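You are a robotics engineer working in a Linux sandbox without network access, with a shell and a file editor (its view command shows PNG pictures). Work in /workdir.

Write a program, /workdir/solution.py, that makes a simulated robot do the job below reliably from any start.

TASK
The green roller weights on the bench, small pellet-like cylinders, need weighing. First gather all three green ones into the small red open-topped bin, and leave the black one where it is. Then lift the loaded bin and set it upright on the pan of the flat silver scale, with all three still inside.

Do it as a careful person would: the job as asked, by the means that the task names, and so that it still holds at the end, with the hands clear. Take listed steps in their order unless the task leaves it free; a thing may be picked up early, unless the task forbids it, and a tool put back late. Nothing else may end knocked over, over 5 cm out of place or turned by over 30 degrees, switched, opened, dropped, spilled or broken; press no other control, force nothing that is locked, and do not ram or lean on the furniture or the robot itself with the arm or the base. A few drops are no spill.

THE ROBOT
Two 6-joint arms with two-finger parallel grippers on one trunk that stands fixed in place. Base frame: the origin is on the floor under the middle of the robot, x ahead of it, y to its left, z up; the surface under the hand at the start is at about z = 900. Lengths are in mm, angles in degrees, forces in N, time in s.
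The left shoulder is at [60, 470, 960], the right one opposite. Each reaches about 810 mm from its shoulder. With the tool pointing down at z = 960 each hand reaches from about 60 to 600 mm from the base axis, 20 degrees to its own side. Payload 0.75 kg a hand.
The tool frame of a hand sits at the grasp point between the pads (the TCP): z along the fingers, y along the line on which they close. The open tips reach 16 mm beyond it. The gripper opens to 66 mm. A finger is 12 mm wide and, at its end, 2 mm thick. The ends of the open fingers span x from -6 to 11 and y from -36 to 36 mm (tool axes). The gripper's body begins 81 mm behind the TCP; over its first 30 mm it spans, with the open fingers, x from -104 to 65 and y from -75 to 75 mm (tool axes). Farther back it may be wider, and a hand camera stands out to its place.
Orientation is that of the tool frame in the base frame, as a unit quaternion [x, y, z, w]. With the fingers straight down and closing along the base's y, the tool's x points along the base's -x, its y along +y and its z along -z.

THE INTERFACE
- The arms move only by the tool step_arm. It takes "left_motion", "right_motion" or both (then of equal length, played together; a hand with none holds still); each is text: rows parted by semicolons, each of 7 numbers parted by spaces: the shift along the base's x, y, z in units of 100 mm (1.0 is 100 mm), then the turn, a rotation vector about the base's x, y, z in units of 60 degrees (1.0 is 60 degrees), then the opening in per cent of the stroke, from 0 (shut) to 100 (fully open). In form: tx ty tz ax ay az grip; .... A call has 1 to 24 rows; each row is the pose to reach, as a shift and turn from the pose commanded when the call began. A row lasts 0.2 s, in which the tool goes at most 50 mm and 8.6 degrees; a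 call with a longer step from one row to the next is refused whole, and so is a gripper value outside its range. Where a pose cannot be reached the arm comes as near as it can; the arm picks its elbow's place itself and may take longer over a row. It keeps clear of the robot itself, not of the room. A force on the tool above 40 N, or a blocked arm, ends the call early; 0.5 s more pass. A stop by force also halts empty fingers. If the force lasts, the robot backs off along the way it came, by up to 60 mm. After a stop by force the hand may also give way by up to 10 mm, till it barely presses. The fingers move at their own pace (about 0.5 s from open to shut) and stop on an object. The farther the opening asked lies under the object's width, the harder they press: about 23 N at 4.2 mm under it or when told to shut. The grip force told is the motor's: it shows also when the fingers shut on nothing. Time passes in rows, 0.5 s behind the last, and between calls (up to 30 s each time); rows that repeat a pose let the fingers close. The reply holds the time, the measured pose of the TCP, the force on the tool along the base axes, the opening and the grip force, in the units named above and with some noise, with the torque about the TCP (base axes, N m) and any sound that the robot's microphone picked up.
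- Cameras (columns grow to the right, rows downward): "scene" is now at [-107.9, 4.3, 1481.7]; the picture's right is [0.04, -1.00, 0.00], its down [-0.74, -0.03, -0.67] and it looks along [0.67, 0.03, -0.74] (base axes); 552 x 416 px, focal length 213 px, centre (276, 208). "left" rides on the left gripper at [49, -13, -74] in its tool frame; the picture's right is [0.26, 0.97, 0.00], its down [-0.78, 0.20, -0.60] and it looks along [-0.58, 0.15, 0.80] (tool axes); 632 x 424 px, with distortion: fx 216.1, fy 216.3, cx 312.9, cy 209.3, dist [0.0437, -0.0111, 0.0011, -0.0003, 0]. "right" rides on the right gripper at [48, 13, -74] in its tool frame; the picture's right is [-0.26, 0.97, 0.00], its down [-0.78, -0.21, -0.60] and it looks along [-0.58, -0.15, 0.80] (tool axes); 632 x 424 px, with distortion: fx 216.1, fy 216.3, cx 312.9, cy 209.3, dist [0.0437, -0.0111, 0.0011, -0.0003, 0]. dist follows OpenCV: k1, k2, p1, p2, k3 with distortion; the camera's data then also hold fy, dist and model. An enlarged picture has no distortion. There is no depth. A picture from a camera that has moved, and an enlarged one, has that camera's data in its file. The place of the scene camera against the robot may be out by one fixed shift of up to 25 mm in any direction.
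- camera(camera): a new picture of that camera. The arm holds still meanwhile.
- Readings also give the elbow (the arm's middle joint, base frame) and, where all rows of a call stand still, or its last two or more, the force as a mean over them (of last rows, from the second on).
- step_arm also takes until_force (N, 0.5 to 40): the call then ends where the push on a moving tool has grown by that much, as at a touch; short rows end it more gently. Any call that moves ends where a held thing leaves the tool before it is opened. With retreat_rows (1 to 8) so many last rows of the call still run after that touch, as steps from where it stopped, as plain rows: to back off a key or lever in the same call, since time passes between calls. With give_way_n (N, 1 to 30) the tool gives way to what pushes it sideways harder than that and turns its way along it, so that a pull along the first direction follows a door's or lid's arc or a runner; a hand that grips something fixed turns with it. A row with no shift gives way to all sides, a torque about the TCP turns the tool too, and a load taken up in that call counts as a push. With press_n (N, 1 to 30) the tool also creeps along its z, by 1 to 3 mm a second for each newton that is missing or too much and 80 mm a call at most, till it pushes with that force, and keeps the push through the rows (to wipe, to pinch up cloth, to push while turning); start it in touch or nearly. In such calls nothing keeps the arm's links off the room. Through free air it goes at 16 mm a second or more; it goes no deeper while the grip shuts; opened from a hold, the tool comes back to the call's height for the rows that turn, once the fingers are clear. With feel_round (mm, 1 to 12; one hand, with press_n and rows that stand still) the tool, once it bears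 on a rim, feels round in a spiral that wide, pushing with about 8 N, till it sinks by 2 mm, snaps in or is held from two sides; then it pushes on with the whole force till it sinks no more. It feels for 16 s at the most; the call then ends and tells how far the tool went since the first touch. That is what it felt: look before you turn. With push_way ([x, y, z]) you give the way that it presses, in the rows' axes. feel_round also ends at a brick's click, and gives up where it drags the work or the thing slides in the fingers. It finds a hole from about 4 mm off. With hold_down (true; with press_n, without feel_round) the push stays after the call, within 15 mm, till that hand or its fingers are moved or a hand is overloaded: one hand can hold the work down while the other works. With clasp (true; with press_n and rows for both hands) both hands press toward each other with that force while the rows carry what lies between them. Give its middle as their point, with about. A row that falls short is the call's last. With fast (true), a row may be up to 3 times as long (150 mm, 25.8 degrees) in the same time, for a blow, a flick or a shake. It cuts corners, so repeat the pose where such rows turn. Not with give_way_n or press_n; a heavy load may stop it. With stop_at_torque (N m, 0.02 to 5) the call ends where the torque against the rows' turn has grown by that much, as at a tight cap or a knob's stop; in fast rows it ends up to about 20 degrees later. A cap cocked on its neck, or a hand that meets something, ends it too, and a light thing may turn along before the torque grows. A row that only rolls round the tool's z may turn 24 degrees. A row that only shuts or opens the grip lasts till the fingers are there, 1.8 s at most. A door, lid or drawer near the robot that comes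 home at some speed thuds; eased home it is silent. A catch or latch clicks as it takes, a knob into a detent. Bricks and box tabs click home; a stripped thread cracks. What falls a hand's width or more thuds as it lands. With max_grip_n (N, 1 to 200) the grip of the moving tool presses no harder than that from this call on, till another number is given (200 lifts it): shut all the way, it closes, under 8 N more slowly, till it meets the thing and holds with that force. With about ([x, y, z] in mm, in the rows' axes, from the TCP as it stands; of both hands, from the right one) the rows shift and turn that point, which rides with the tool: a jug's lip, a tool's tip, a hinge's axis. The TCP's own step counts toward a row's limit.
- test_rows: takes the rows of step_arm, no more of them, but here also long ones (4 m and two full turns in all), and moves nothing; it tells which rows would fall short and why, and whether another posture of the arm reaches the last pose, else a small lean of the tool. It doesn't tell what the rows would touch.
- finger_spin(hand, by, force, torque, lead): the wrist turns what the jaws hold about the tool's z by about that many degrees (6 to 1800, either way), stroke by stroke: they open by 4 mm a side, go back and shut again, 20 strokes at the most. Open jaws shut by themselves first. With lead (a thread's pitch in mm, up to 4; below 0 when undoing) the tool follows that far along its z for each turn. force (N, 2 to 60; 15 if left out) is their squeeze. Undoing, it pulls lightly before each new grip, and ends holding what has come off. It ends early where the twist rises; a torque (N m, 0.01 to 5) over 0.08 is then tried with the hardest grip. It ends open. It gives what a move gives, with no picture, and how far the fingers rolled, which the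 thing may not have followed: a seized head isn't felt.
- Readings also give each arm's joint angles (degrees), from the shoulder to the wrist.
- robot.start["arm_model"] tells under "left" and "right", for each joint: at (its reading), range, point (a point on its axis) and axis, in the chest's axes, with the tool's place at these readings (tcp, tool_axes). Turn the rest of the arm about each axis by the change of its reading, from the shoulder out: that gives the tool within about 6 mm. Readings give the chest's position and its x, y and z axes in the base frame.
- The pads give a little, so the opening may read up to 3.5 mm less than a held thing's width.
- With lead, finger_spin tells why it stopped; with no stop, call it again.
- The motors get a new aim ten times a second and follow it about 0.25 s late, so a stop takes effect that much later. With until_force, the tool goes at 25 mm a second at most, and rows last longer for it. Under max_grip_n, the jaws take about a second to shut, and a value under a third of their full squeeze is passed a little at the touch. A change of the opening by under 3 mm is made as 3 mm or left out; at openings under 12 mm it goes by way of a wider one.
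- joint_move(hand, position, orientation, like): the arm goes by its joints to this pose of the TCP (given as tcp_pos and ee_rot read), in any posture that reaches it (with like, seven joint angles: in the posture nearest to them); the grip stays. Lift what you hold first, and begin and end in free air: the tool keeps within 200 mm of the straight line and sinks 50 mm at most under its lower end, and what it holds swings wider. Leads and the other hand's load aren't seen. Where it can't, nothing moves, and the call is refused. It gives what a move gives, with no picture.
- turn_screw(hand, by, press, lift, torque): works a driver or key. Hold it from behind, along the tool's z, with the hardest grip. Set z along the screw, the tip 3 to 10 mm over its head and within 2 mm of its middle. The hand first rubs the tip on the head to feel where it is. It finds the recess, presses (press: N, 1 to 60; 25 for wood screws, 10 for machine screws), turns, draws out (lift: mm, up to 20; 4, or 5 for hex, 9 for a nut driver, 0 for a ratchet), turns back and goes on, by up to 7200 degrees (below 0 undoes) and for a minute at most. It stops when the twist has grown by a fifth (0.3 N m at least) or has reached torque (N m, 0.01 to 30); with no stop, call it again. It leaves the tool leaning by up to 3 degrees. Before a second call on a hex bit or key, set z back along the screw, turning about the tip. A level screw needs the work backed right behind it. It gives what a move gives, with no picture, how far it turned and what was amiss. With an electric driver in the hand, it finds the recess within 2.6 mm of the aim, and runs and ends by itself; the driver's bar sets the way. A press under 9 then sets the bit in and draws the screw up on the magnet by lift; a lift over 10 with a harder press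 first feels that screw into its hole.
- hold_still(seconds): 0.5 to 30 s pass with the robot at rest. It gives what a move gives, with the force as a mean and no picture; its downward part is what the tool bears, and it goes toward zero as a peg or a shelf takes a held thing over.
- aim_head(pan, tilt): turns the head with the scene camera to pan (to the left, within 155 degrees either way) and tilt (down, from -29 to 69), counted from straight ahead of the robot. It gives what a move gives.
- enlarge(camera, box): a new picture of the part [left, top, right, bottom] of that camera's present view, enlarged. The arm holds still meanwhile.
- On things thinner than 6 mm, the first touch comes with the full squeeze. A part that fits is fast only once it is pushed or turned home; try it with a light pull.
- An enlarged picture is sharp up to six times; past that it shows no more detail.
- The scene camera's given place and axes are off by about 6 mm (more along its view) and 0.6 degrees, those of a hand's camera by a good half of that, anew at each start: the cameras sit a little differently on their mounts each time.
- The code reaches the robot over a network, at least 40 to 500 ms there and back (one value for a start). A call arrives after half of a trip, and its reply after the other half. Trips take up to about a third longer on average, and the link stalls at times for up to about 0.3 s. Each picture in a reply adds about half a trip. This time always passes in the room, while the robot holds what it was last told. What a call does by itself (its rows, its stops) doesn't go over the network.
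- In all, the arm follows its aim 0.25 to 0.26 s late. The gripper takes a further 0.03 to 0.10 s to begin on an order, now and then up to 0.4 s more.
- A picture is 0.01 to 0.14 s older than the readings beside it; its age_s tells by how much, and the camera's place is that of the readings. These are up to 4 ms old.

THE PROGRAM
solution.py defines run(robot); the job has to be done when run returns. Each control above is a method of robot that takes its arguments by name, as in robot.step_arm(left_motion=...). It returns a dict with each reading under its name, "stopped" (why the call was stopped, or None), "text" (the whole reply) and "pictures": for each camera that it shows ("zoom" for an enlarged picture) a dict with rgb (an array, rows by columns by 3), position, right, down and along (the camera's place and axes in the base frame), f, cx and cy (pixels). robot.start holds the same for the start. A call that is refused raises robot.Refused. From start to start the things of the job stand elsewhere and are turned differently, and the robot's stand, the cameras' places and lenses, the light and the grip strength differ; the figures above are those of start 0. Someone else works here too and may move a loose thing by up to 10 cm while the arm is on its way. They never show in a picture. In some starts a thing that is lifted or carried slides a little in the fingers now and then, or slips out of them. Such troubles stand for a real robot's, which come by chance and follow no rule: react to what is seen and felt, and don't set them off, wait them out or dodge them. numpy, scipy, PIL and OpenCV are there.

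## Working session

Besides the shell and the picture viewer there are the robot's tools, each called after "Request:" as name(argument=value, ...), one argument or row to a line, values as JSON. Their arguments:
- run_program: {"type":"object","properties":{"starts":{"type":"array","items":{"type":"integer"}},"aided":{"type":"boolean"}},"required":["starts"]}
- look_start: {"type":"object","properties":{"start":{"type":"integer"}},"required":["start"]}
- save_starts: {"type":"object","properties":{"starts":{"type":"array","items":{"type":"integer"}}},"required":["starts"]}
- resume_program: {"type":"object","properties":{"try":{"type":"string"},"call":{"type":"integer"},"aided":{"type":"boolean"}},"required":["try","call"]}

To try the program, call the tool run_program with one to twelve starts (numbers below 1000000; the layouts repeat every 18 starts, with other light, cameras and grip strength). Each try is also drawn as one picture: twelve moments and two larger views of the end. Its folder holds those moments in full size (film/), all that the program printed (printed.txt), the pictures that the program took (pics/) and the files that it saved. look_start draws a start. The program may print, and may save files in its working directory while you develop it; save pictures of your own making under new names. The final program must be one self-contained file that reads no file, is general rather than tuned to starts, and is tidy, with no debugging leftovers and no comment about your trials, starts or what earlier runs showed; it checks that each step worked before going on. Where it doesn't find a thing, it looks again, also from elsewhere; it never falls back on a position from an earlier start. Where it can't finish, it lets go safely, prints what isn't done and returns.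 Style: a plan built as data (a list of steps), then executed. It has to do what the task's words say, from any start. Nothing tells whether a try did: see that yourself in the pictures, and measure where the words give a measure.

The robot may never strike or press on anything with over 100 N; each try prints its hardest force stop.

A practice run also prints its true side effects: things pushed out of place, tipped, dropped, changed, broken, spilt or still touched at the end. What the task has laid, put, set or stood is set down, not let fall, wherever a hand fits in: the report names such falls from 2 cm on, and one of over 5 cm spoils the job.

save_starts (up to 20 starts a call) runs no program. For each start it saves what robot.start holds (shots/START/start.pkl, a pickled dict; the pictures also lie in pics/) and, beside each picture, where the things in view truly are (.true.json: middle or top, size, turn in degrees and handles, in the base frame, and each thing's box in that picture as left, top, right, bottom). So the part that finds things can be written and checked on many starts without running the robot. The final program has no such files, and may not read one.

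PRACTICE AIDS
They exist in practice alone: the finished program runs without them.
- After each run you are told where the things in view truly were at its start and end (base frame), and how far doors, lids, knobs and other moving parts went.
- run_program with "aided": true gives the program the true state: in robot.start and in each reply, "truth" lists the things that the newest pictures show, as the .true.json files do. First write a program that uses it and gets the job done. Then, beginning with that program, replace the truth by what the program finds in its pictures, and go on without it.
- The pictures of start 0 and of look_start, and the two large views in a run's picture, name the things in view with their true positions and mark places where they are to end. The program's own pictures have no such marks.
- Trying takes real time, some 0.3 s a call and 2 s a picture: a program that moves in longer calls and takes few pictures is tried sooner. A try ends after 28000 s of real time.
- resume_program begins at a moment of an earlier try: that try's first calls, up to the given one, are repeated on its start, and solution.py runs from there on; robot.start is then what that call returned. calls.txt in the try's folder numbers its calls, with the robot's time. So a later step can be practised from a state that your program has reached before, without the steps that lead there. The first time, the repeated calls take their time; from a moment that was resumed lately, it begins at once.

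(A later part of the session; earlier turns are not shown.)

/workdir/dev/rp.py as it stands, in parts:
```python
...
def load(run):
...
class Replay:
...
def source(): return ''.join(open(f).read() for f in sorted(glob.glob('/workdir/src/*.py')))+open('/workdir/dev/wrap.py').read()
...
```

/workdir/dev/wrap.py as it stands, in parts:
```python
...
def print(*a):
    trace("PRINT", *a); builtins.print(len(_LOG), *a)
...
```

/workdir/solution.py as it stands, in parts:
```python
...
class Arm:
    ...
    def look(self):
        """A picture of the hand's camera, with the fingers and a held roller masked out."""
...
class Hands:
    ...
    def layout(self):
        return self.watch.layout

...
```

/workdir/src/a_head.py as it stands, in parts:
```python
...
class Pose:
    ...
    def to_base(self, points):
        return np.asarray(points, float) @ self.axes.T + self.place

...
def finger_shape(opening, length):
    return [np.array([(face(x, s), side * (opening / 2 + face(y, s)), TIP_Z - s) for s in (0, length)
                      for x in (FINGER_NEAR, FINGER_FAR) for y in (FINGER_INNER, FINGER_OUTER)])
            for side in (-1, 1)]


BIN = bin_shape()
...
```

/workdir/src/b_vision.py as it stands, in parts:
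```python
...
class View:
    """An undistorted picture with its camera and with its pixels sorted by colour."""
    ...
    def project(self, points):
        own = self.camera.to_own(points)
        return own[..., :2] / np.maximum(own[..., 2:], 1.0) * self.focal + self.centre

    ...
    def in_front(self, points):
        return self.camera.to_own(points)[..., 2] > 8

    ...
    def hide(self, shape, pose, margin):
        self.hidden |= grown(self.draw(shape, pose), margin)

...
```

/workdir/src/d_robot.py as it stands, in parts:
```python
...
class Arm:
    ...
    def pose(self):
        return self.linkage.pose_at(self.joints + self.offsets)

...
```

```bash
cd /workdir; cat dev/rp.py; cat dev/wrap.py; ls runs | tail -14; ls runs/008_start41
```

```text
"""helpers: load(run) -> start, log (1-based list with rgb filled); pic(run, call) -> file; Replay robot"""
import pickle,glob,os,re,sys,numpy as np,cv2
sys.path.insert(0,'/workdir')
def files(run):
    fs=[f for f in glob.glob(f'/workdir/runs/{run}/pics/*.png') if not os.path.basename(f).startswith('000')]
    return sorted(fs,key=lambda f:int(os.path.basename(f).split('_')[0]))
_C={}
def load(run):
    if run not in _C:
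        start,log=pickle.load(open(f'/workdir/runs/{run}/log.pkl','rb')); fs=iter(files(run)); names={}
        for i,(n,k,r) in enumerate(log):
            if isinstance(r,dict):
                for c,p in r['pictures'].items():
                    f=next(fs); assert f.endswith(c+'.png'),(f,c); names[i+1]=f
                    p['rgb']=cv2.imread(f)[...,::-1].copy()
        _C[run]=(start,[None]+log,names)
    return _C[run]
def pic(run,call): return load(run)[2][call]
class Done(BaseException): pass
class Replay:
    class Refused(Exception): pass
    def __init__(s,run,upto=10**9): s.start,s.log,_=load(run); s.i=0; s.upto=min(upto,len(s.log)-1)
    def __getattr__(s,n):
        def f(**k):
            s.i+=1
            if s.i>s.upto or s.log[s.i][0]!=n: raise Done(s.i)
            r=s.log[s.i][2]
            if isinstance(r,str): raise s.Refused(r)
            return r
        return f
def source(): return ''.join(open(f).read() for f in sorted(glob.glob('/workdir/src/*.py')))+open('/workdir/dev/wrap.py').read()
if __name__=='__main__':
    from montage import montage
    out,cols,scale=sys.argv[1:4]
    montage([pic(a.split(':')[0],int(c)) for a in sys.argv[4:] for c in a.split(':')[1].split(',')],out,int(cols),float(scale))


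# ---- development wrapper
import pickle, traceback, builtins
_LINES, _LOG = [], []
def _fmt(x):
    if isinstance(x, (np.ndarray, list)): return "[" + " ".join("%.1f" % v if abs(v) > 1 else "%.2f" % v for v in np.ravel(x)) + "]"
    if isinstance(x, tuple): return "(" + " ".join(_fmt(v) for v in x) + ")"
    if isinstance(x, (float, np.floating)): return "%.2f" % x
    return str(x)
def trace(*a):
    _LINES.append("%d %s" % (len(_LOG), " ".join(_fmt(x) for x in a)))
def print(*a):
    trace("PRINT", *a); builtins.print(len(_LOG), *a)
class _Rec:
    def __init__(s, r): s.r, s.start, s.Refused = r, r.start, r.Refused
    def __getattr__(s, n):
        def f(**k):
            try: r = getattr(s.r, n)(**k)
            except s.Refused as e:
                _LOG.append((n, k, str(e))); raise
            _LOG.append((n, k, {**r, "pictures": {c: {a: b for a, b in p.items() if a != "rgb"} for c, p in r.get("pictures", {}).items()}}))
            return r
        return f
_run = run
def run(robot):
    try: _run(_Rec(robot))
    except Exception:
        print(traceback.format_exc()[-600:])
    finally:
        if type(robot).__name__ != "Replay":
            open("trace.txt", "w").write("\n".join(_LINES) + "\n"); pickle.dump((robot.start, _LOG), open("log.pkl", "wb"))
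007_start27
007_start31
008_start36
008_start38
008_start40
008_start41
008_start44
008_start46
008_start47
008_start48
008_start50
008_start51
008_start52
008_start53
calls.txt
film
film.png
log.pkl
pics
printed.txt
solution.py
trace.txt
```

```bash
cd /workdir && grep -n "lift the bin" runs/008_start41/trace.txt; awk '/lift the bin/{f=1} f' runs/008_start41/trace.txt | cut -c1-230 | head -90
```

```text
122:111 lift the bin
176:157 lift the bin
111 lift the bin
112     move l [445.3 265.1 1014.3] [-0.84 0.20 -3.1] [0.25 0.39 -0.52] [1.8 0.00] -67.07 
113   hand bin left [444.3 264.9 1011.2] [436.8 213.8 900.2] [-3.2 -0.43 0.81] [0.19 -0.18 0.29] 0.95
114     move l [441.8 264.7 980.2] [-0.53 2.0 3.3] [-0.04 -0.08 -0.18] [1.8 0.00] -72.98 
115     move l [441.8 264.7 980.2] [-0.18 1.3 -0.41] [-0.25 -0.20 0.55] [0.00 0.00] -73.53 
116   hand bin left [441.7 265.9 979.9] [436.7 214.3 900.3] [-0.10 0.48 0.16] [0.19 0.19 -0.04] 0.96
117     move l [441.8 265.2 944.3] [-0.46 -2.2 0.51] [0.15 0.25 0.06] [0.00 0.00] -77.20 
118     move l [441.8 265.2 944.3] [-0.06 -0.18 -2.3] [-0.09 0.22 -0.14] [1.8 0.00] -77.82 
119   gripped 2.00
120     move l [441.7 264.9 983.8] [0.83 0.71 -3.8] [0.26 0.16 -0.22] [1.8 0.60] -72.92 
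121   held bin [438.8 212.8 937.8] [1.2 -2.2 -0.32] [0.71 -0.61 -0.07] 1.11 [0.74 0.75]
121 set it on the pan
122   scale again [-0.73 -0.07 0.00] 0.01
123     move l [431.1 419.2 983.6] [0.61 -0.76 4.3] [-0.25 -0.01 -0.27] [1.6 0.00] -86.72 
124   held bin [426.7 366.0 946.0] [-0.76 -1.1 -0.37] [2.2 2.0 0.09] 2.90 [0.73 0.76]
125     move l [430.5 421.8 970.1] [-1.1 0.93 7.6] [-0.16 -0.75 0.14] [1.6 0.00] -91.25 
126     move l [430.5 421.8 970.1] [-0.52 0.96 7.2] [-0.37 -1.1 0.16] [0.00 0.00] -91.50 
127   held bin [427.1 368.7 937.2] [-0.33 -0.23 -0.03] [0.18 -0.53 -0.93] 1.58 [0.75 0.75]
128     move l [430.5 421.8 955.1] [3.0 0.24 18.6] [-0.07 -2.5 -0.08] [0.00 0.00] -92.25 STOP
128 PRINT set it on the pan: the left arm was stopped: stopped in row 6 (left hand): the force on the tool passed its limit at 40 N (the readings are from after the stop); the commanded pose is now the measured one
128 set down what is held
129   held bin [432.0 368.5 933.3] [-0.01 0.26 0.05] [-0.07 0.20 -0.54] 2.22 [0.78 0.79]
130     move l [441.2 267.7 982.1] [1.0 0.35 4.5] [0.01 -0.92 0.12] [0.00 0.60] -75.76 
131   held bin [436.4 214.6 946.5] [-2.3 -0.09 0.24] [-1.00 1.5 -0.14] 1.20 [0.78 0.80]
132     move l [441.2 267.7 952.6] [-0.11 -0.57 4.6] [-0.42 -0.28 0.10] [0.00 0.00] -79.54 
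133     move l [441.2 267.7 952.6] [-0.11 -0.44 3.2] [-0.29 -0.40 -0.11] [0.00 0.00] -79.77 
134     move l [441.2 267.7 952.6] [-0.01 -0.44 3.2] [-0.29 -0.40 -0.11] [0.00 0.00] -79.75 
135   held bin [435.0 214.3 915.7] [-2.0 0.96 0.04] [0.45 1.0 -0.11] 0.77 [0.78 0.81]
136     move l [441.2 267.7 937.6] [2.6 -1.4 14.1] [-0.71 -1.5 -0.14] [0.00 0.00] -80.59 
137     move l [441.2 267.7 937.6] [2.4 -1.0 11.9] [-0.69 -1.7 0.01] [0.00 0.00] -81.13 STOP
137 PRINT set down what is held: the left arm was stopped: stopped in row 5 (left hand): the force on the tool passed its limit at 40 N (the readings are from after the stop); the commanded pose is now the measured one
137 set down what is held
138   held bin [436.3 213.8 910.0] [-4.1 0.94 0.14] [-0.58 1.9 -0.26] 1.21 [0.81 0.86]
139     move l [443.7 266.4 982.7] [2.9 -0.46 2.0] [-0.63 -0.38 0.08] [1.8 0.60] -75.90 
140   held bin [440.1 213.1 944.9] [0.13 0.05 0.02] [-0.05 -0.09 0.10] 0.76 [0.87 0.87]
141     move l [443.7 266.4 953.1] [-1.5 0.11 3.9] [-0.08 -0.62 -0.11] [0.00 0.00] -80.67 
142     move l [443.7 266.4 953.1] [-0.83 -0.46 -0.38] [0.15 -0.26 -0.09] [0.00 0.60] -80.57 
143   held bin [436.4 214.4 912.2] [0.05 0.67 -0.04] [0.74 0.01 0.02] 0.89 [0.87 0.88]
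144     move l [443.7 266.4 938.1] [-0.04 -1.2 11.0] [-0.29 -0.64 -0.17] [0.00 0.00] -81.24 
145     move l [443.7 266.4 938.1] [2.1 -2.0 10.5] [-0.72 -1.5 -0.14] [0.00 0.00] -81.58 
147     move l [445.3 265.0 986.5] [-1.2 2.3 -13.2] [0.78 1.3 0.10] [1.8 0.60] -76.60 
148     move l [445.3 265.0 986.5] [0.07 1.9 1.5] [-0.01 0.06 0.14] [1.8 0.60] -75.63 
149     move l [444.2 267.5 1004.9] [-0.06 -0.31 -1.1] [0.10 -0.09 0.10] [1.8 0.60] -73.61 
150     move l [446.6 207.6 1035.3] [0.44 -0.48 2.3] [-0.47 -0.24 0.29] [0.00 0.60] -52.52 
151   hand bin left [447.0 206.6 1037.7] [442.0 211.7 898.7] [5.3 -2.6 -1.6] [0.47 -1.2 -0.26] 0.95
151   hand greens ([415.3 216.7 910.7] 0.94 False True) ([440.4 182.2 910.7] 0.73 False True) ([463.2 213.2 910.7] 0.63 False True)
151 take stock
152     move l [279.9 376.1 1139.9] [2.0 0.25 1.7] [-0.21 0.19 -0.57] [1.0 0.00] -83.45 
154   scale [409.8 368.5 917.9] [-0.25 0.83]
155   scene bin [441.3 212.4 900.1] [-1.1 0.50 0.98]
155   greens ([462.6 217.5 911.9] 0.50 False) ([439.7 185.5 911.9] 0.52 False)
156     move l [451.3 205.7 1034.9] [-2.0 -0.33 -1.6] [0.24 0.18 0.38] [0.00 0.60] -51.49 
157   hand bin left [449.2 205.0 1033.5] [441.3 212.2 899.2] [-0.00 -0.25 -0.61] [1.2 -0.39 -0.97] 0.95
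157   hand greens ([415.0 217.3 911.2] 0.95 False True) ([440.5 182.5 911.2] 0.73 False True) ([463.0 213.6 911.2] 0.63 False True)
157 lift the bin
158     move l [392.9 214.4 1014.2] [-0.33 0.79 -1.0] [-0.19 0.68 -0.01] [1.8 0.00] -71.53 
159   hand bin left [392.0 214.3 1013.2] [440.6 208.9 897.9] [-0.68 -3.3 -1.4] [-0.09 -0.79 0.05] 0.94
160     move l [392.2 211.1 977.9] [0.77 2.0 3.8] [-0.45 -0.16 -0.24] [0.00 0.00] -76.71 
161     move l [392.2 211.1 977.9] [0.85 -0.06 -0.59] [-0.27 -0.15 -0.13] [0.00 0.00] -76.87 
162   hand bin left [392.4 209.9 977.4] [442.4 208.8 896.9] [1.8 -0.09 -0.94] [-0.79 0.12 -0.48] 0.94
163     move l [394.0 211.4 940.9] [-1.2 0.57 0.00] [0.28 0.14 0.32] [0.00 0.00] -81.15 
164   gripped 2.00
165     move l [392.9 211.9 982.0] [0.83 -0.47 -5.4] [0.32 0.47 -0.09] [1.8 0.60] -75.91 
166   held bin [441.5 208.2 936.0] [-1.4 0.69 3.6] [-0.86 2.0 0.24] 2.23 [0.85 0.90]
166 set it on the pan
167   scale again [0.60 -0.07 0.00] 0.00
168     move l [378.7 368.8 980.5] [0.23 1.1 3.6] [-0.39 0.52 -0.46] [1.4 0.00] -97.23 
169   held bin [428.5 367.8 944.7] [0.58 0.02 -0.41] [-0.07 -0.53 -0.00] 0.36 [0.90 0.90]
170     move l [378.7 368.8 968.5] [-0.92 0.93 1.7] [-0.31 -0.28 0.33] [0.00 0.00] -99.88 
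171   held bin [427.2 368.3 932.2] [-0.11 -0.10 0.18] [-0.17 -0.02 -0.01] 0.53 [0.90 0.90]
172     move l [378.7 368.8 953.5] [1.4 0.28 3.5] [-0.26 -0.45 -0.03] [0.00 0.00] -101.20 
173     move l [378.7 368.8 953.5] [1.5 0.30 3.4] [-0.17 -0.53 -0.03] [0.00 0.00] -101.23 
175     move l [377.4 369.5 1001.7] [0.64 0.15 -3.3] [0.18 0.21 -0.42] [1.4 0.60] -95.32 
176     move l [377.9 369.5 1004.9] [1.2 -0.35 -0.08] [-0.09 -0.24 0.11] [1.4 0.60] -94.31 
177     move l [439.9 364.9 1052.9] [0.16 -1.1 2.0] [0.19 0.02 0.03] [0.00 0.60] -70.87 
178   hand bin left [439.8 363.5 1054.9] [430.4 370.9 917.5] [2.0 2.8 -0.33] [3.3 -0.69 -0.36] 0.96
178   hand greens ([409.7 375.6 929.5] 0.88 False True) ([429.3 341.0 929.5] 0.77 False True) ([450.7 372.6 929.5] 0.66 False True)
178 take stock
179     move l [279.9 376.1 1139.9] [2.3 0.76 -0.84] [0.14 0.15 0.15] [1.0 0.00] -83.98 
181   scale [409.4 366.6 917.9] [-0.53 0.59]
182   scene bin [432.5 371.2 920.6] [-0.34 0.61 0.98]
182   greens ([434.4 346.4 929.9] 0.54 False) ([457.1 377.7 929.9] 0.66 False)
183     move l [444.1 368.1 1052.9] [-4.0 2.0 0.87] [-0.17 0.13 -0.32] [0.00 0.60] -71.53 
184   hand bin left [440.2 369.8 1053.9] [430.6 370.3 916.8] [-1.8 -0.82 -1.1] [1.8 -0.77 -0.75] 0.96
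184   hand greens ([409.8 375.4 928.8] 0.90 False True) ([429.4 340.5 928.8] 0.76 False True) ([451.6 372.7 928.8] 0.62 False True)
184 take the hands clear
185     move l [279.9 376.1 1139.9] [4.7 -0.88 0.30] [-0.25 -0.12 0.51] [1.0 0.00] -83.50 
185 PRINT Done: the bin stands on the pan with the three green rollers.
```

```bash
cd /workdir && python3 dev/rp.py m1.png 3 0.8 008_start41:116,121,124,127,129,135,138,143,166 && grep -n "force" runs/008_start41/calls.txt | head -3; python3 - <<'E'
import sys; sys.path.insert(0,'dev')
from rp import *
s,log,n=load('008_start41')
for i in range(116,147):
    c,k,r=log[i]
    print(i,c,r.get('left_tcp_pos'),r.get('left_contact_force'),r.get('left_ft_torque'),r.get('left_grip_width'),r.get('left_grasp_force'),r.get('sound') or '')
print(log[128][2]['text'])
E
```

```text
116 camera None None None None None 
117 step_arm [442.6, 256.0, 943.0] [-1.5, -0.1, 4.3] [0.21, 0.19, 0.01] 30.9 0.0 
118 step_arm [443.0, 258.0, 940.2] [15.0, -10.3, 0.2] [0.3, 0.29, 0.03] 30.9 0.1 
119 step_arm [443.0, 257.9, 940.0] [11.4, -7.1, 0.2] [-0.25, -0.17, 0.01] 2.0 33.0 
120 step_arm [444.1, 258.8, 978.3] [-0.2, 0.2, -10.1] [-0.25, -0.32, -0.05] 2.0 33.0 
121 camera None None None None None 
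122 enlarge None None None None None 
123 step_arm [435.9, 414.4, 986.5] [17.1, -4.2, 0.1] [0.12, -0.16, 0.01] 2.0 32.7 
124 camera None None None None None 
125 step_arm [433.4, 418.8, 976.3] [15.6, -3.7, 8.4] [0.14, 0.7, 0.02] 2.0 33.0 
126 step_arm [433.9, 418.8, 975.9] [-1.8, -0.4, 27.0] [0.2, 0.8, 0.0] 2.0 32.7 
127 camera None None None None None 
128 step_arm [437.4, 417.8, 972.4] [-7.2, 1.8, -4.4] [-0.11, -0.47, 0.0] 2.0 32.5 
129 camera None None None None None 
130 step_arm [443.7, 261.2, 985.0] [-13.0, 8.0, -4.7] [-0.1, -0.42, -0.01] 2.0 32.3 
131 camera None None None None None 
132 step_arm [442.3, 260.2, 955.4] [1.5, -1.8, 11.0] [0.38, 0.13, 0.03] 2.0 33.2 
133 step_arm [442.3, 260.3, 954.0] [-2.8, 1.7, 12.2] [0.05, 0.23, 0.08] 2.0 33.1 
134 step_arm [442.4, 260.3, 954.0] [1.1, -0.9, 18.3] [0.24, 0.75, 0.05] 2.0 33.6 
135 camera None None None None None 
136 step_arm [444.9, 259.2, 950.0] [4.6, -4.4, 36.3] [0.34, 0.8, 0.07] 2.1 32.6 
137 step_arm [444.7, 259.5, 947.8] [-7.1, 4.7, -3.4] [-0.19, -0.31, 0.01] 2.0 32.9 
138 camera None None None None None 
139 step_arm [448.1, 258.8, 983.2] [0.5, 0.5, -10.5] [-0.23, -0.37, -0.01] 2.0 33.4 
140 camera None None None None None 
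141 step_arm [443.6, 259.2, 955.6] [2.1, -1.5, 6.2] [0.22, 0.4, 0.05] 2.0 32.5 
142 step_arm [444.2, 258.6, 951.3] [-14.7, 7.4, -3.9] [-0.02, -0.3, -0.03] 2.0 31.9 
143 camera None None None None None 
144 step_arm [444.9, 257.8, 947.7] [4.7, -3.7, 23.2] [0.51, 0.69, 0.07] 2.0 33.3 
145 step_arm [447.0, 256.9, 947.2] [4.5, -3.6, 35.6] [0.53, 0.74, 0.02] 2.0 33.3 
146 step_arm [446.4, 257.5, 935.0] [0.9, -2.0, 17.3] [0.36, 0.44, 0.02] 29.6 0.1 
time_s: 204.8
left_tcp_pos: [437.4, 417.8, 972.4]
left_ee_rot: [0.009, 0.999, 0.001, 0.046]
left_contact_force: [-7.2, 1.8, -4.4]
left_ft_torque: [-0.11, -0.47, 0.0]
left_grip_width: 2.0
left_grasp_force: 32.5
left_joint angles: [8.3, 3.0, 0.0, 103.5, -0.8, 68.3, 7.5]
left_elbow: [134.0, 458.9, 1256.1]
right_tcp_pos: [277.7, -380.4, 1146.1]
right_ee_rot: [-0.209, 0.978, -0.011, 0.005]
right_contact_force: [-0.7, 0.0, -0.2]
right_ft_torque: [-0.03, 0.02, -0.04]
right_grip_width: 66.0
right_grasp_force: 0.1
right_joint angles: [23.6, -21.3, 0.0, 94.9, -1.4, 106.1, -1.0]
right_elbow: [10.9, -491.0, 1260.9]
left joints allow a turn about the tool's z of: [180.0, -160.0]
chest position: [-0.1, 0.1, 960.1]
chest axes: [[1.0, -0.0001, 0.0], [0.0001, 1.0, 0.0], [0.0, 0.0, 1.0]]
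head pan, tilt: [0.1, 44.9]
stops so far: 1, the hardest at 40 N
stopped in row 6 (left hand): the force on the tool passed its limit at 40 N (the readings are from after the stop); the commanded pose is now the measured one
```

View /workdir/m1.png

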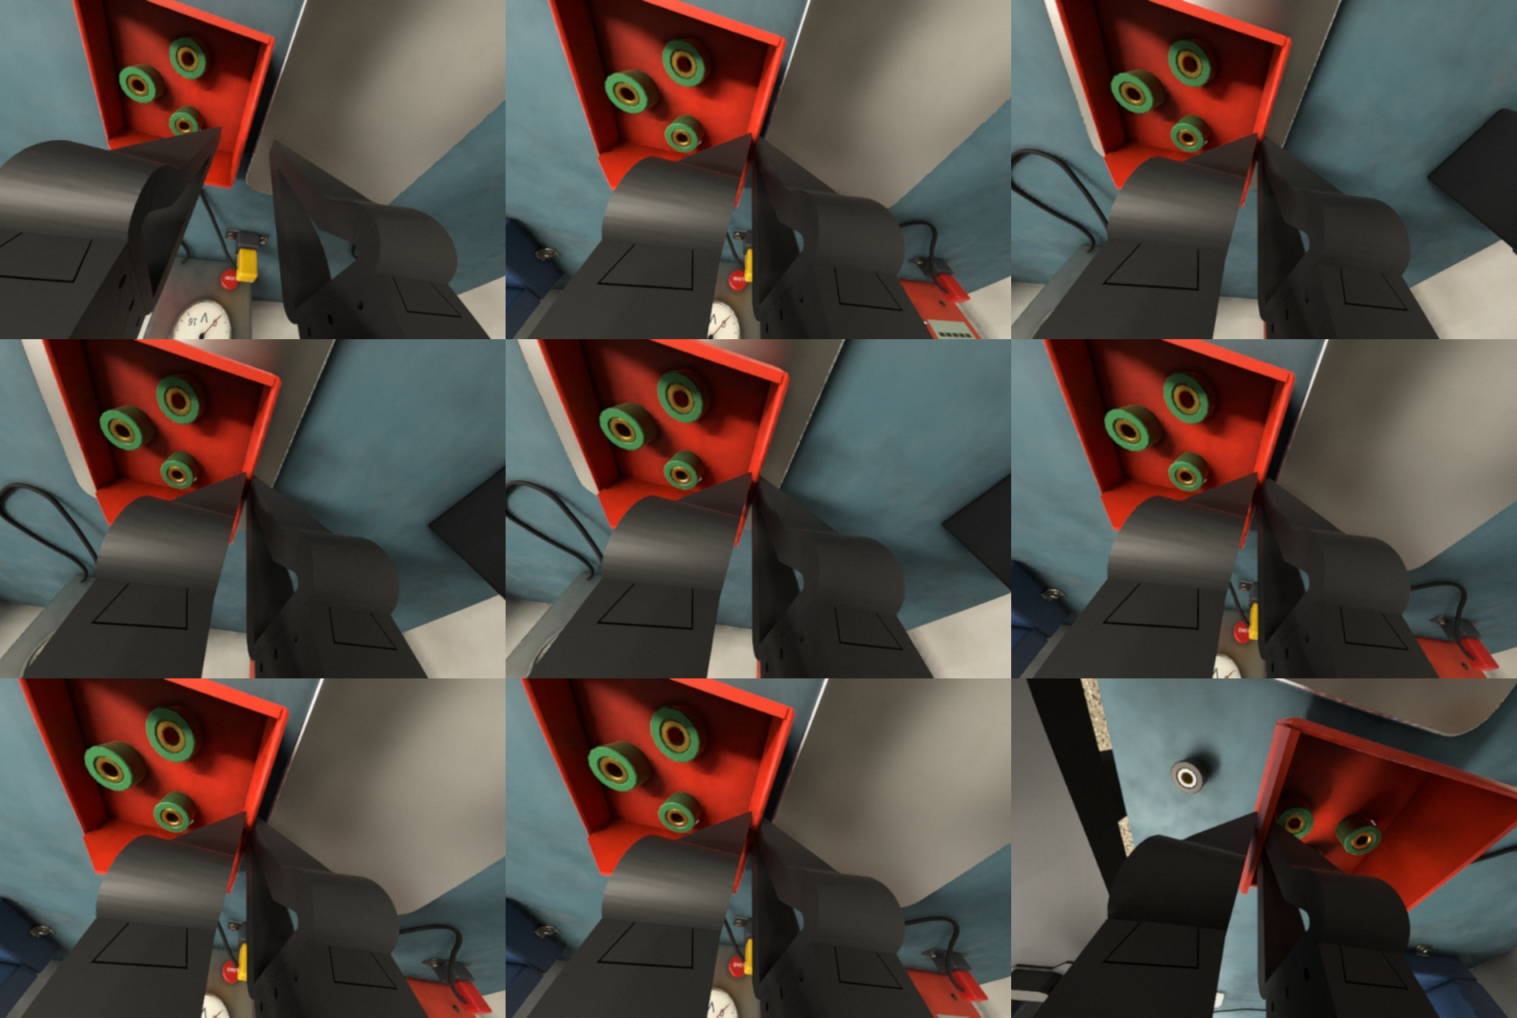

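```bash
cd /workdir && cat > dev/t_held.py <<'E'
"""collect (view, tool pose, hold, scale) at each held-bin sighting by replaying runs with the source that made them"""
import sys,pickle,glob,builtins; sys.path.insert(0,'/workdir/dev')
from rp import *
out=[]
for run in sorted(os.path.basename(d) for d in glob.glob('/workdir/runs/008_*')):
    g={'__name__':'sol'}
    import types; m=types.ModuleType('sol'); sys.modules['sol']=m; g=m.__dict__
    exec(open(f'/workdir/runs/{run}/solution.py').read(),g)
    g['print']=lambda *a:None
    old=g['Watch'].sight_held_bin; look=g['Arm'].look; rp=Replay(run); last={}
    def look2(self):
        v=look(self); last['v']=v; return v
    g['Arm'].look=look2
    first={}
    def new(self,arm):
        hold=arm.load.hold; key=id(arm.load.origin)
        first.setdefault(key,(hold,arm.load.origin))
        r=old(self,arm); v=last['v']; P=lambda p:(p.place,p.axes)
        out.append(dict(run=run,call=rp.i,side=arm.side,camera=P(v.camera),tool=P(arm.pose),hold=P(hold),first=P(first[key][0]),scale=P(self.layout.scale),width=arm.width,level=self.level,stowed=[P(s) for s in self.layout.stowed]))
        return r
    g['Watch'].sight_held_bin=new
    try: g['_run'](rp)
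    except Done as e: builtins.print(run,'ended at',e)
    builtins.print(run,len(out))
pickle.dump(out,open('/workdir/dev/held.pkl','wb'))
E
time python3 dev/t_held.py
```

```text
008_start36 3
008_start38 6
008_start40 9
008_start41 21
008_start44 25
008_start46 28
008_start47 31
008_start48 34
008_start50 39
008_start51 42
008_start52 45
008_start53 49
real	4m3.896s
user	4m3.680s
sys	0m3.732s
```

```bash
cd /workdir && cat > dev/t_held2.py <<'E'
import sys,pickle,builtins,types; sys.path.insert(0,'/workdir/dev')
from rp import *
m=types.ModuleType('sol'); sys.modules['sol']=m; exec(source(),m.__dict__); globals().update({k:v for k,v in m.__dict__.items() if not k.startswith('__') and k!='print'})
H=pickle.load(open('/workdir/dev/held.pkl','rb'))
def view_of(h):
    _,log,_=load(h['run']); p=log[h['call']][2]['pictures'][h['side']]
    v=View(p,Pose(*h['camera'])); v.hide(finger_shape(h['width'],80),Pose(*h['tool']),4); return v
def wire(img,v,pose,col):
    for part in BIN:
        P=pose.to_base(part); ok=v.in_front(P); px=v.project(P)
        for a,b,o1,o2 in zip(px,px[1:],ok,ok[1:]):
            if o1 and o2 and abs(np.r_[a,b]).max()<5000: cv2.line(img,tuple(np.rint(a).astype(int)),tuple(np.rint(b).astype(int)),col,1,cv2.LINE_AA)
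def sheet(ims,out,cols,scale):
    ims=[cv2.resize(i,None,fx=scale,fy=scale,interpolation=cv2.INTER_AREA) for i in ims]
    while len(ims)%cols: ims.append(ims[0]*0)
    cv2.imwrite(out,np.vstack([np.hstack(ims[i:i+cols]) for i in range(0,len(ims),cols)])[...,::-1])
if __name__=='__main__':
    ims=[]
    for h in H:
        if f"{h['run'][-2:]}:{h['call']}" in sys.argv[1:] or sys.argv[1]=='first' and not any(o['run']==h['run'] and o['call']<h['call'] for o in H):
            v=view_of(h); img=v.rgb.astype(np.uint8).copy()
            e=v.red^ndimage.binary_erosion(v.red); img[e]=(255,255,0); img[v.hidden]=img[v.hidden]//2+np.uint8([0,0,60])
            wire(img,v,Pose(*h['tool'])@Pose(*h['first']),(255,255,255))
            cv2.putText(img,f"{h['run'][-2:]}:{h['call']}",(5,410),0,0.8,(255,255,255),2); ims.append(img)
    sheet(ims,'/workdir/m1.png',3,0.85)
E
python3 dev/t_held2.py first
```

```text
(no output)
```

View /workdir/m1.png

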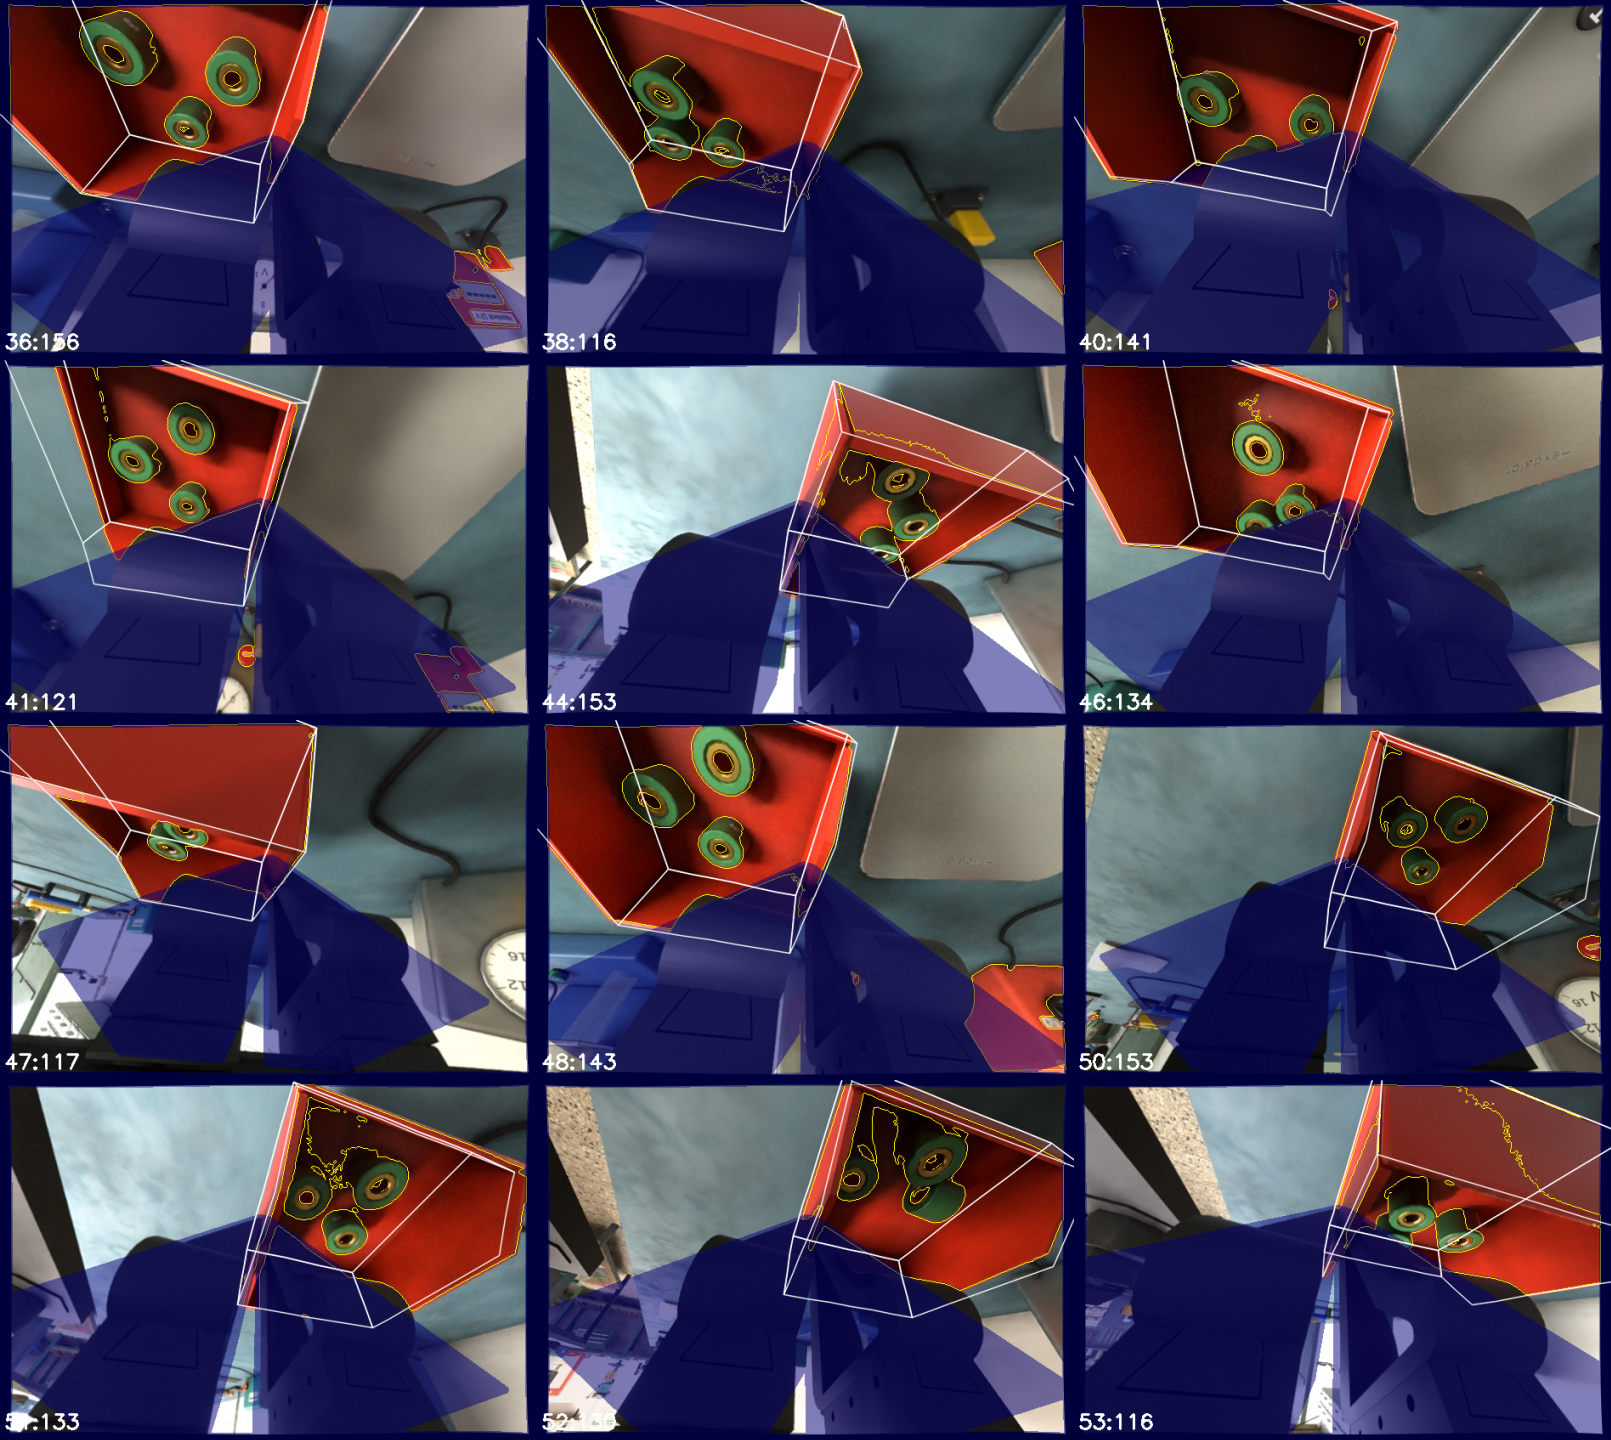

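```bash
cd /workdir && awk '/lift the bin/{f=1} f' runs/008_start50/trace.txt | cut -c1-200 | grep -v "hand greens" | head -24;  grep "held bin" runs/008_start50/trace.txt | cut -c1-150; python3 - <<'E'
import pickle
print([(h['run'][-2:],h['call']) for h in pickle.load(open('/workdir/dev/held.pkl','rb'))])
import sys; sys.path.insert(0,'dev')
from rp import *
s,log,n=load('008_start50')
for i in range(150,160):
    c,k,r=log[i]
    for sd in ('left','right'):
        if r.get(sd+'_grip_width',66)<60: print(i,c,r.get('time_s'),r.get(sd+'_tcp_pos'),r.get(sd+'_contact_force'),r.get(sd+'_grip_width'),r.get(sd+'_grasp_force'),[l for l in r['text'].splitlines() if 'sound' in l or 'hear' in l])
E
```

```text
145 lift the bin
146     move l [454.3 106.6 1006.5] [-0.68 0.42 3.1] [-0.03 0.24 0.62] [2.2 0.00] -44.85 
147   hand bin left [453.4 108.0 1009.7] [491.3 140.1 895.7] [-3.1 5.5 4.2] [-0.15 -0.16 -0.06] 0.94
148     move l [455.3 107.6 975.7] [-0.39 -1.8 -2.2] [-0.06 0.11 0.33] [0.00 0.00] -51.13 
149   hand bin left [454.7 106.7 973.4] [491.7 140.1 895.5] [0.39 0.07 -0.18] [-0.44 -0.19 0.25] 0.92
150     move l [460.0 102.8 940.0] [-0.97 -0.63 -0.12] [-0.20 0.04 -0.26] [0.00 0.00] -54.21 
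151   gripped 2.00
152     move l [459.0 101.9 981.6] [0.85 -1.7 -1.5] [-0.14 -0.06 -0.26] [2.3 0.60] -47.35 
153   held bin [489.5 135.8 935.6] [-3.2 -3.0 -0.38] [-0.26 -0.79 -0.44] 0.95 [0.66 0.72]
153 set it on the pan
154   scale again [0.69 -4.6 0.00] 0.01
155     move l [461.3 274.9 987.0] [-0.02 -4.5 12.1] [-0.90 -1.6 -1.3] [1.9 0.00] -76.48 
156   held bin [458.3 315.3 953.8] [-0.14 -0.58 0.04] [0.20 0.57 -2.8] 1.06 [0.13 0.13]
156 PRINT set it on the pan: the fingers do not hold the bin
156 set down what is held
158     move l [461.3 273.5 1048.5] [0.14 0.76 -8.2] [0.36 0.92 0.08] [1.9 0.60] -68.51 
159     move l [461.3 273.5 1048.5] [-0.02 0.54 -2.3] [0.10 0.36 0.06] [1.9 0.60] -68.06 
160     move l [461.3 274.1 1046.2] [0.10 -0.10 0.50] [0.00 0.00 -0.00] [1.9 0.60] -67.93 
160 take stock
161     move l [280.0 375.9 1140.0] [1.3 -1.8 2.0] [-0.09 -0.21 0.26] [1.0 0.00] -83.07 
163   scale [431.4 357.1 918.0] [7.8 0.59]
164   scene bin [523.7 344.1 918.4] [54.7 14.0 0.76]
164   greens ([494.1 359.4 932.9] 0.21 True) ([490.6 343.1 932.9] 0.76 True)
165     move l [535.2 341.0 1053.4] [-0.09 1.1 -1.4] [-0.08 0.12 -0.65] [0.00 0.60] -37.61 
153   held bin [489.5 135.8 935.6] [-3.2 -3.0 -0.38] [-0.26 -0.79 -0.44] 0.95 [0.66 0.72]
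156   held bin [458.3 315.3 953.8] [-0.14 -0.58 0.04] [0.20 0.57 -2.8] 1.06 [0.13 0.13]
208   held bin [633.4 358.9 922.5] [1.3 -1.7 -15.0] [-1.5 0.43 -1.3] 1.43 [0.86 0.95]
211   held bin [448.1 351.5 945.0] [-0.09 0.16 -0.16] [0.36 0.05 -0.04] 0.23 [0.97 0.98]
213   held bin [450.4 352.1 932.3] [-0.00 0.32 -0.04] [0.54 -0.06 0.09] 0.88 [0.97 0.97]
[('36', 156), ('36', 159), ('36', 161), ('38', 116), ('38', 119), ('38', 121), ('40', 141), ('40', 144), ('40', 146), ('41', 121), ('41', 124), ('41', 127), ('41', 129), ('41', 131), ('41', 135), ('41', 138), ('41', 140), ('41', 143), ('41', 166), ('41', 169), ('41', 171), ('44', 153), ('44', 171), ('44', 174), ('44', 176), ('46', 134), ('46', 137), ('46', 140), ('47', 117), ('47', 121), ('47', 123), ('48', 143), ('48', 146), ('48', 148), ('50', 153), ('50', 156), ('50', 208), ('50', 211), ('50', 213), ('51', 133), ('51', 136), ('51', 138), ('52', 130), ('52', 133), ('52', 135), ('53', 116), ('53', 136), ('53', 139), ('53', 141)]
150 step_arm 269.3 [463.1, 94.5, 941.6] [0.9, -0.9, 5.6] 31.2 0.0 []
151 step_arm 270.5 [463.0, 94.2, 941.3] [3.6, -2.2, 9.0] 2.0 32.7 []
152 step_arm 272.9 [463.7, 92.7, 981.8] [-0.2, 0.6, -9.2] 2.0 33.3 []
155 step_arm 277.1 [467.9, 264.2, 1001.6] [14.2, -9.8, 8.9] 2.1 33.0 []
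157 step_arm 278.5 [467.9, 267.3, 1000.9] [3.7, -1.8, 0.7] 30.2 0.0 []
158 step_arm 280.7 [467.9, 268.3, 1042.6] [-0.7, -0.3, -7.8] 30.2 0.1 []
159 step_arm 281.9 [467.7, 268.1, 1048.6] [3.8, -1.3, -5.5] 30.2 0.0 []
```

```bash
cd /workdir && python3 - <<'E'
import sys; sys.path.insert(0,'dev')
from rp import *
s,log,n=load('008_start50')
print([(i,os.path.basename(f)) for i,f in n.items() if 148<i<170])
E
python3 dev/rp.py m1.png 3 0.85 008_start50:149,153,154,156,162,164; ls runs/008_start50/film
```

```text
[(149, '178_left.png'), (153, '182_left.png'), (154, '183_zoom.png'), (156, '186_left.png'), (162, '192_zoom.png'), (163, '193_zoom.png'), (164, '194_zoom.png'), (166, '197_left.png'), (168, '199_left.png')]
00_0s.png
01_25s.png
02_50s.png
03_82s.png
04_100s.png
05_130s.png
06_157s.png
07_196s.png
08_230s.png
09_293s.png
10_345s.png
11_404s.png
```

View /workdir/m1.png

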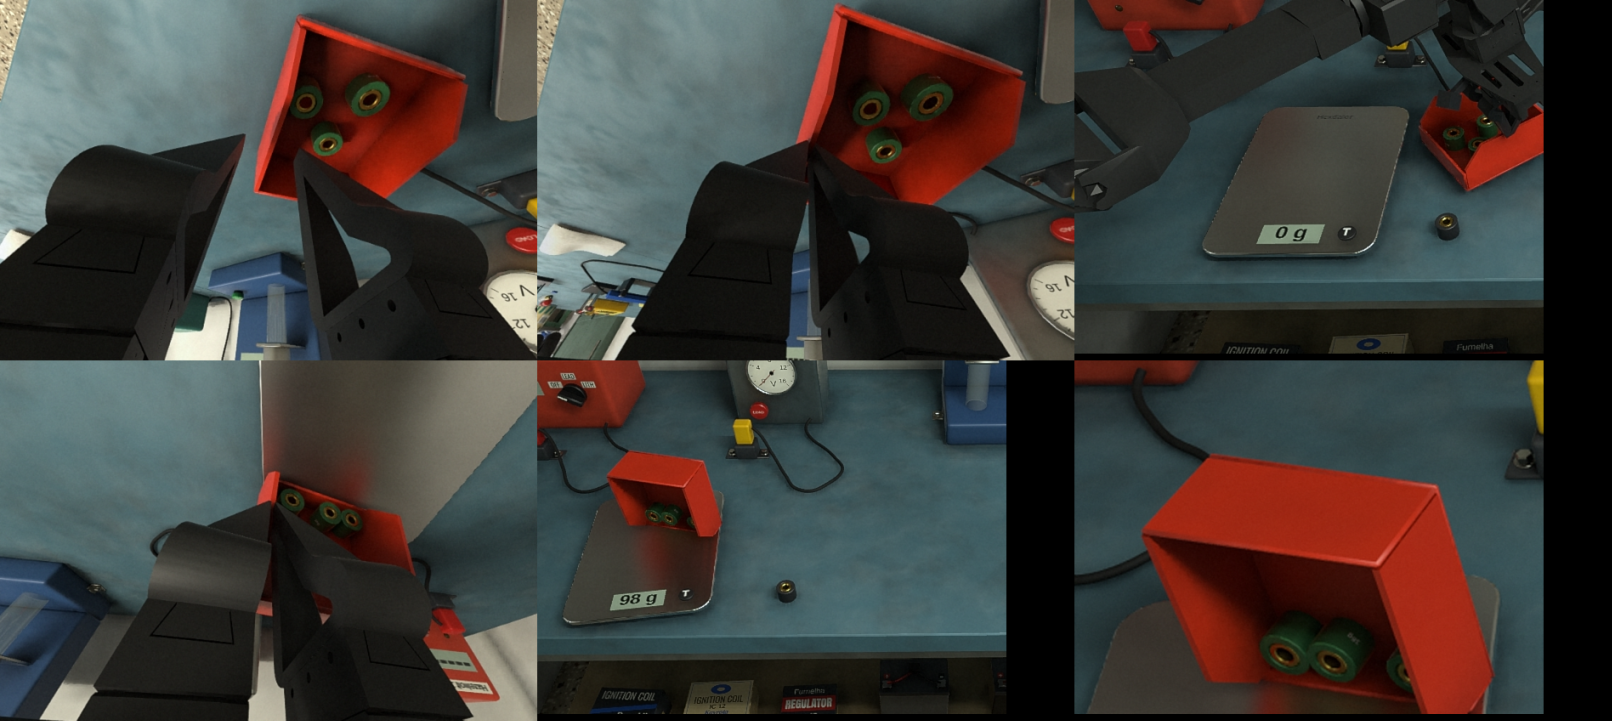

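```bash
cd /workdir && awk '/lift the bin/{f=1} f' runs/008_start38/trace.txt | cut -c1-200 | head -28; python3 dev/rp.py m1.png 4 0.6 008_start38:116,119,121,129 008_start52:130,133,135,142 2>&1 | tail -1;  awk '/lift the bin/{f=1} f' runs/008_start52/trace.txt | cut -c1-200 | head -24
```

```text
108 lift the bin
109     move l [468.1 105.6 1012.8] [-0.35 0.47 -0.78] [0.05 0.06 -0.13] [2.3 0.00] -46.96 
110   hand bin left [467.7 105.8 1012.7] [463.6 51.9 897.8] [-0.68 0.02 -0.04] [0.67 0.20 -0.19] 0.96
111     move l [476.4 101.9 977.2] [0.01 0.74 0.95] [0.09 0.06 0.60] [0.00 0.00] -49.65 
112   hand bin left [476.4 102.5 978.2] [463.3 52.3 898.4] [-0.30 0.37 0.60] [0.90 0.71 -0.41] 0.96
113     move l [485.0 98.4 943.1] [1.5 0.93 -1.2] [0.05 -0.08 0.39] [0.00 0.00] -51.63 
114   gripped 2.00
115     move l [486.9 99.8 982.9] [0.34 -0.39 -2.7] [0.19 0.31 -0.09] [2.4 0.60] -44.55 
116   held bin [464.0 53.0 937.7] [0.53 0.66 0.76] [-0.20 0.94 0.43] 1.18 [0.94 0.95]
116 set it on the pan
117   scale again [0.10 -1.2 0.00] 0.01
118     move l [435.9 362.1 982.9] [0.99 0.28 4.7] [-0.06 -0.32 -0.37] [1.6 0.00] -95.55 
119   held bin [432.4 310.4 944.5] [-0.61 0.39 -0.06] [0.12 1.1 0.12] 0.76 [0.92 0.93]
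120     move l [435.9 362.1 970.9] [-0.01 0.53 1.6] [-0.14 0.05 0.24] [0.00 0.00] -97.48 
121   held bin [431.7 310.4 929.5] [-0.57 0.40 0.20] [0.07 1.1 0.21] 1.07 [0.92 0.92]
122     move l [435.9 362.1 955.9] [1.2 0.28 4.4] [-0.14 -0.53 0.27] [0.00 0.00] -99.21 
123     move l [435.9 362.1 955.9] [1.3 0.27 4.4] [0.02 -0.99 -0.05] [0.00 0.00] -99.53 
125     move l [434.2 362.3 1001.6] [-0.26 -0.47 -2.6] [-0.16 0.12 0.08] [1.6 0.60] -93.97 
126     move l [433.0 361.8 1002.4] [1.2 -0.11 -0.93] [-0.00 -0.00 -0.01] [1.6 0.60] -93.54 
127     move l [443.5 305.0 1050.4] [1.3 0.59 0.82] [-0.11 -0.23 0.42] [0.00 0.60] -65.43 
128   hand bin left [444.5 305.4 1051.5] [434.0 311.3 915.1] [1.5 1.6 -0.37] [1.7 -0.11 0.56] 0.96
128   hand greens ([406.8 287.9 929.6] 0.60 True True) ([455.5 296.8 929.6] 0.66 True True) ([469.2 273.7 929.6] 0.44 True True)
128 take stock
129     move l [280.0 375.8 1137.4] [1.6 0.23 0.71] [0.01 0.08 -0.52] [1.0 0.00] -84.30 
131   scale [414.4 310.4 915.4] [-1.2 0.66]
132   scene bin [434.8 310.9 919.6] [-0.99 0.67 0.98]
132   greens ([478.9 279.5 926.9] 0.40 True) ([462.3 301.7 926.9] 0.57 True)
133     move l [445.8 306.2 1050.4] [-4.0 0.55 -0.45] [0.14 0.42 0.03] [0.00 0.60] -65.89 
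KeyError: 129
122 lift the bin
123     move l [459.6 101.0 1014.0] [-1.0 0.15 3.3] [-0.06 0.01 0.12] [2.3 0.00] -52.94 
124   hand bin left [457.8 101.0 1017.6] [511.6 99.2 899.0] [-0.69 0.36 -0.08] [0.21 -0.58 0.65] 0.87
125     move l [463.7 88.4 977.6] [1.1 1.4 -3.1] [0.37 0.72 -0.14] [0.00 0.00] -54.73 
126   hand bin left [463.9 89.5 974.9] [511.7 99.8 898.7] [0.15 0.61 -0.22] [-0.16 -0.09 -0.16] 0.85
127     move l [468.3 77.7 943.5] [1.7 0.81 1.3] [-0.11 -0.11 0.07] [0.00 0.00] -55.99 
128   gripped 1.90
129     move l [469.7 78.1 986.1] [-0.23 -1.5 -2.3] [-0.28 0.08 -0.01] [2.4 0.60] -50.03 
130   held bin [512.4 97.5 933.6] [1.7 0.18 -4.7] [-1.7 1.9 -0.02] 2.68 [0.79 0.83]
130 set it on the pan
131   scale again [1.3 -0.61 0.00] 0.00
132     move l [481.6 218.3 990.2] [-0.69 -1.7 2.0] [0.08 -0.03 -0.33] [2.1 0.00] -70.62 
133   held bin [476.3 268.0 944.0] [0.25 0.99 0.12] [-0.96 -0.02 -0.52] 0.84 [0.94 0.95]
134     move l [481.6 218.3 978.2] [-0.83 1.3 -1.2] [0.27 0.33 0.14] [0.00 0.00] -72.75 
135   held bin [475.7 271.2 928.6] [0.32 1.2 -0.31] [-0.07 -0.33 -0.56] 0.24 [0.94 0.94]
136     move l [481.6 218.3 963.2] [2.2 -0.55 3.6] [-0.25 -0.42 -0.10] [0.00 0.00] -74.09 
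137     move l [481.6 218.3 963.2] [2.2 -0.26 3.8] [-0.20 -0.79 0.11] [0.00 0.00] -74.37 
139     move l [482.3 219.4 1010.8] [-0.40 0.92 0.67] [0.01 0.11 0.41] [2.1 0.60] -67.69 
140     move l [481.9 220.3 1011.4] [0.30 -0.12 0.63] [-0.00 -0.12 0.00] [2.1 0.60] -67.61 
141     move l [487.2 263.5 1052.5] [-0.04 -1.4 -1.4] [-0.15 0.45 -0.39] [0.00 0.60] -45.43 
142   hand bin left [486.9 261.7 1051.2] [478.2 266.4 915.8] [1.8 -2.3 -1.7] [-0.69 0.43 -0.57] 0.94
142   hand greens ([442.4 262.8 927.8] 0.99 False True) ([442.9 284.0 930.3] 0.67 True True) ([460.3 231.9 927.8] 0.78 False True)
142 take stock
143     move l [280.3 375.9 1139.5] [0.92 -0.19 2.9] [-0.19 -0.17 -0.28] [1.0 0.00] -83.28 
```

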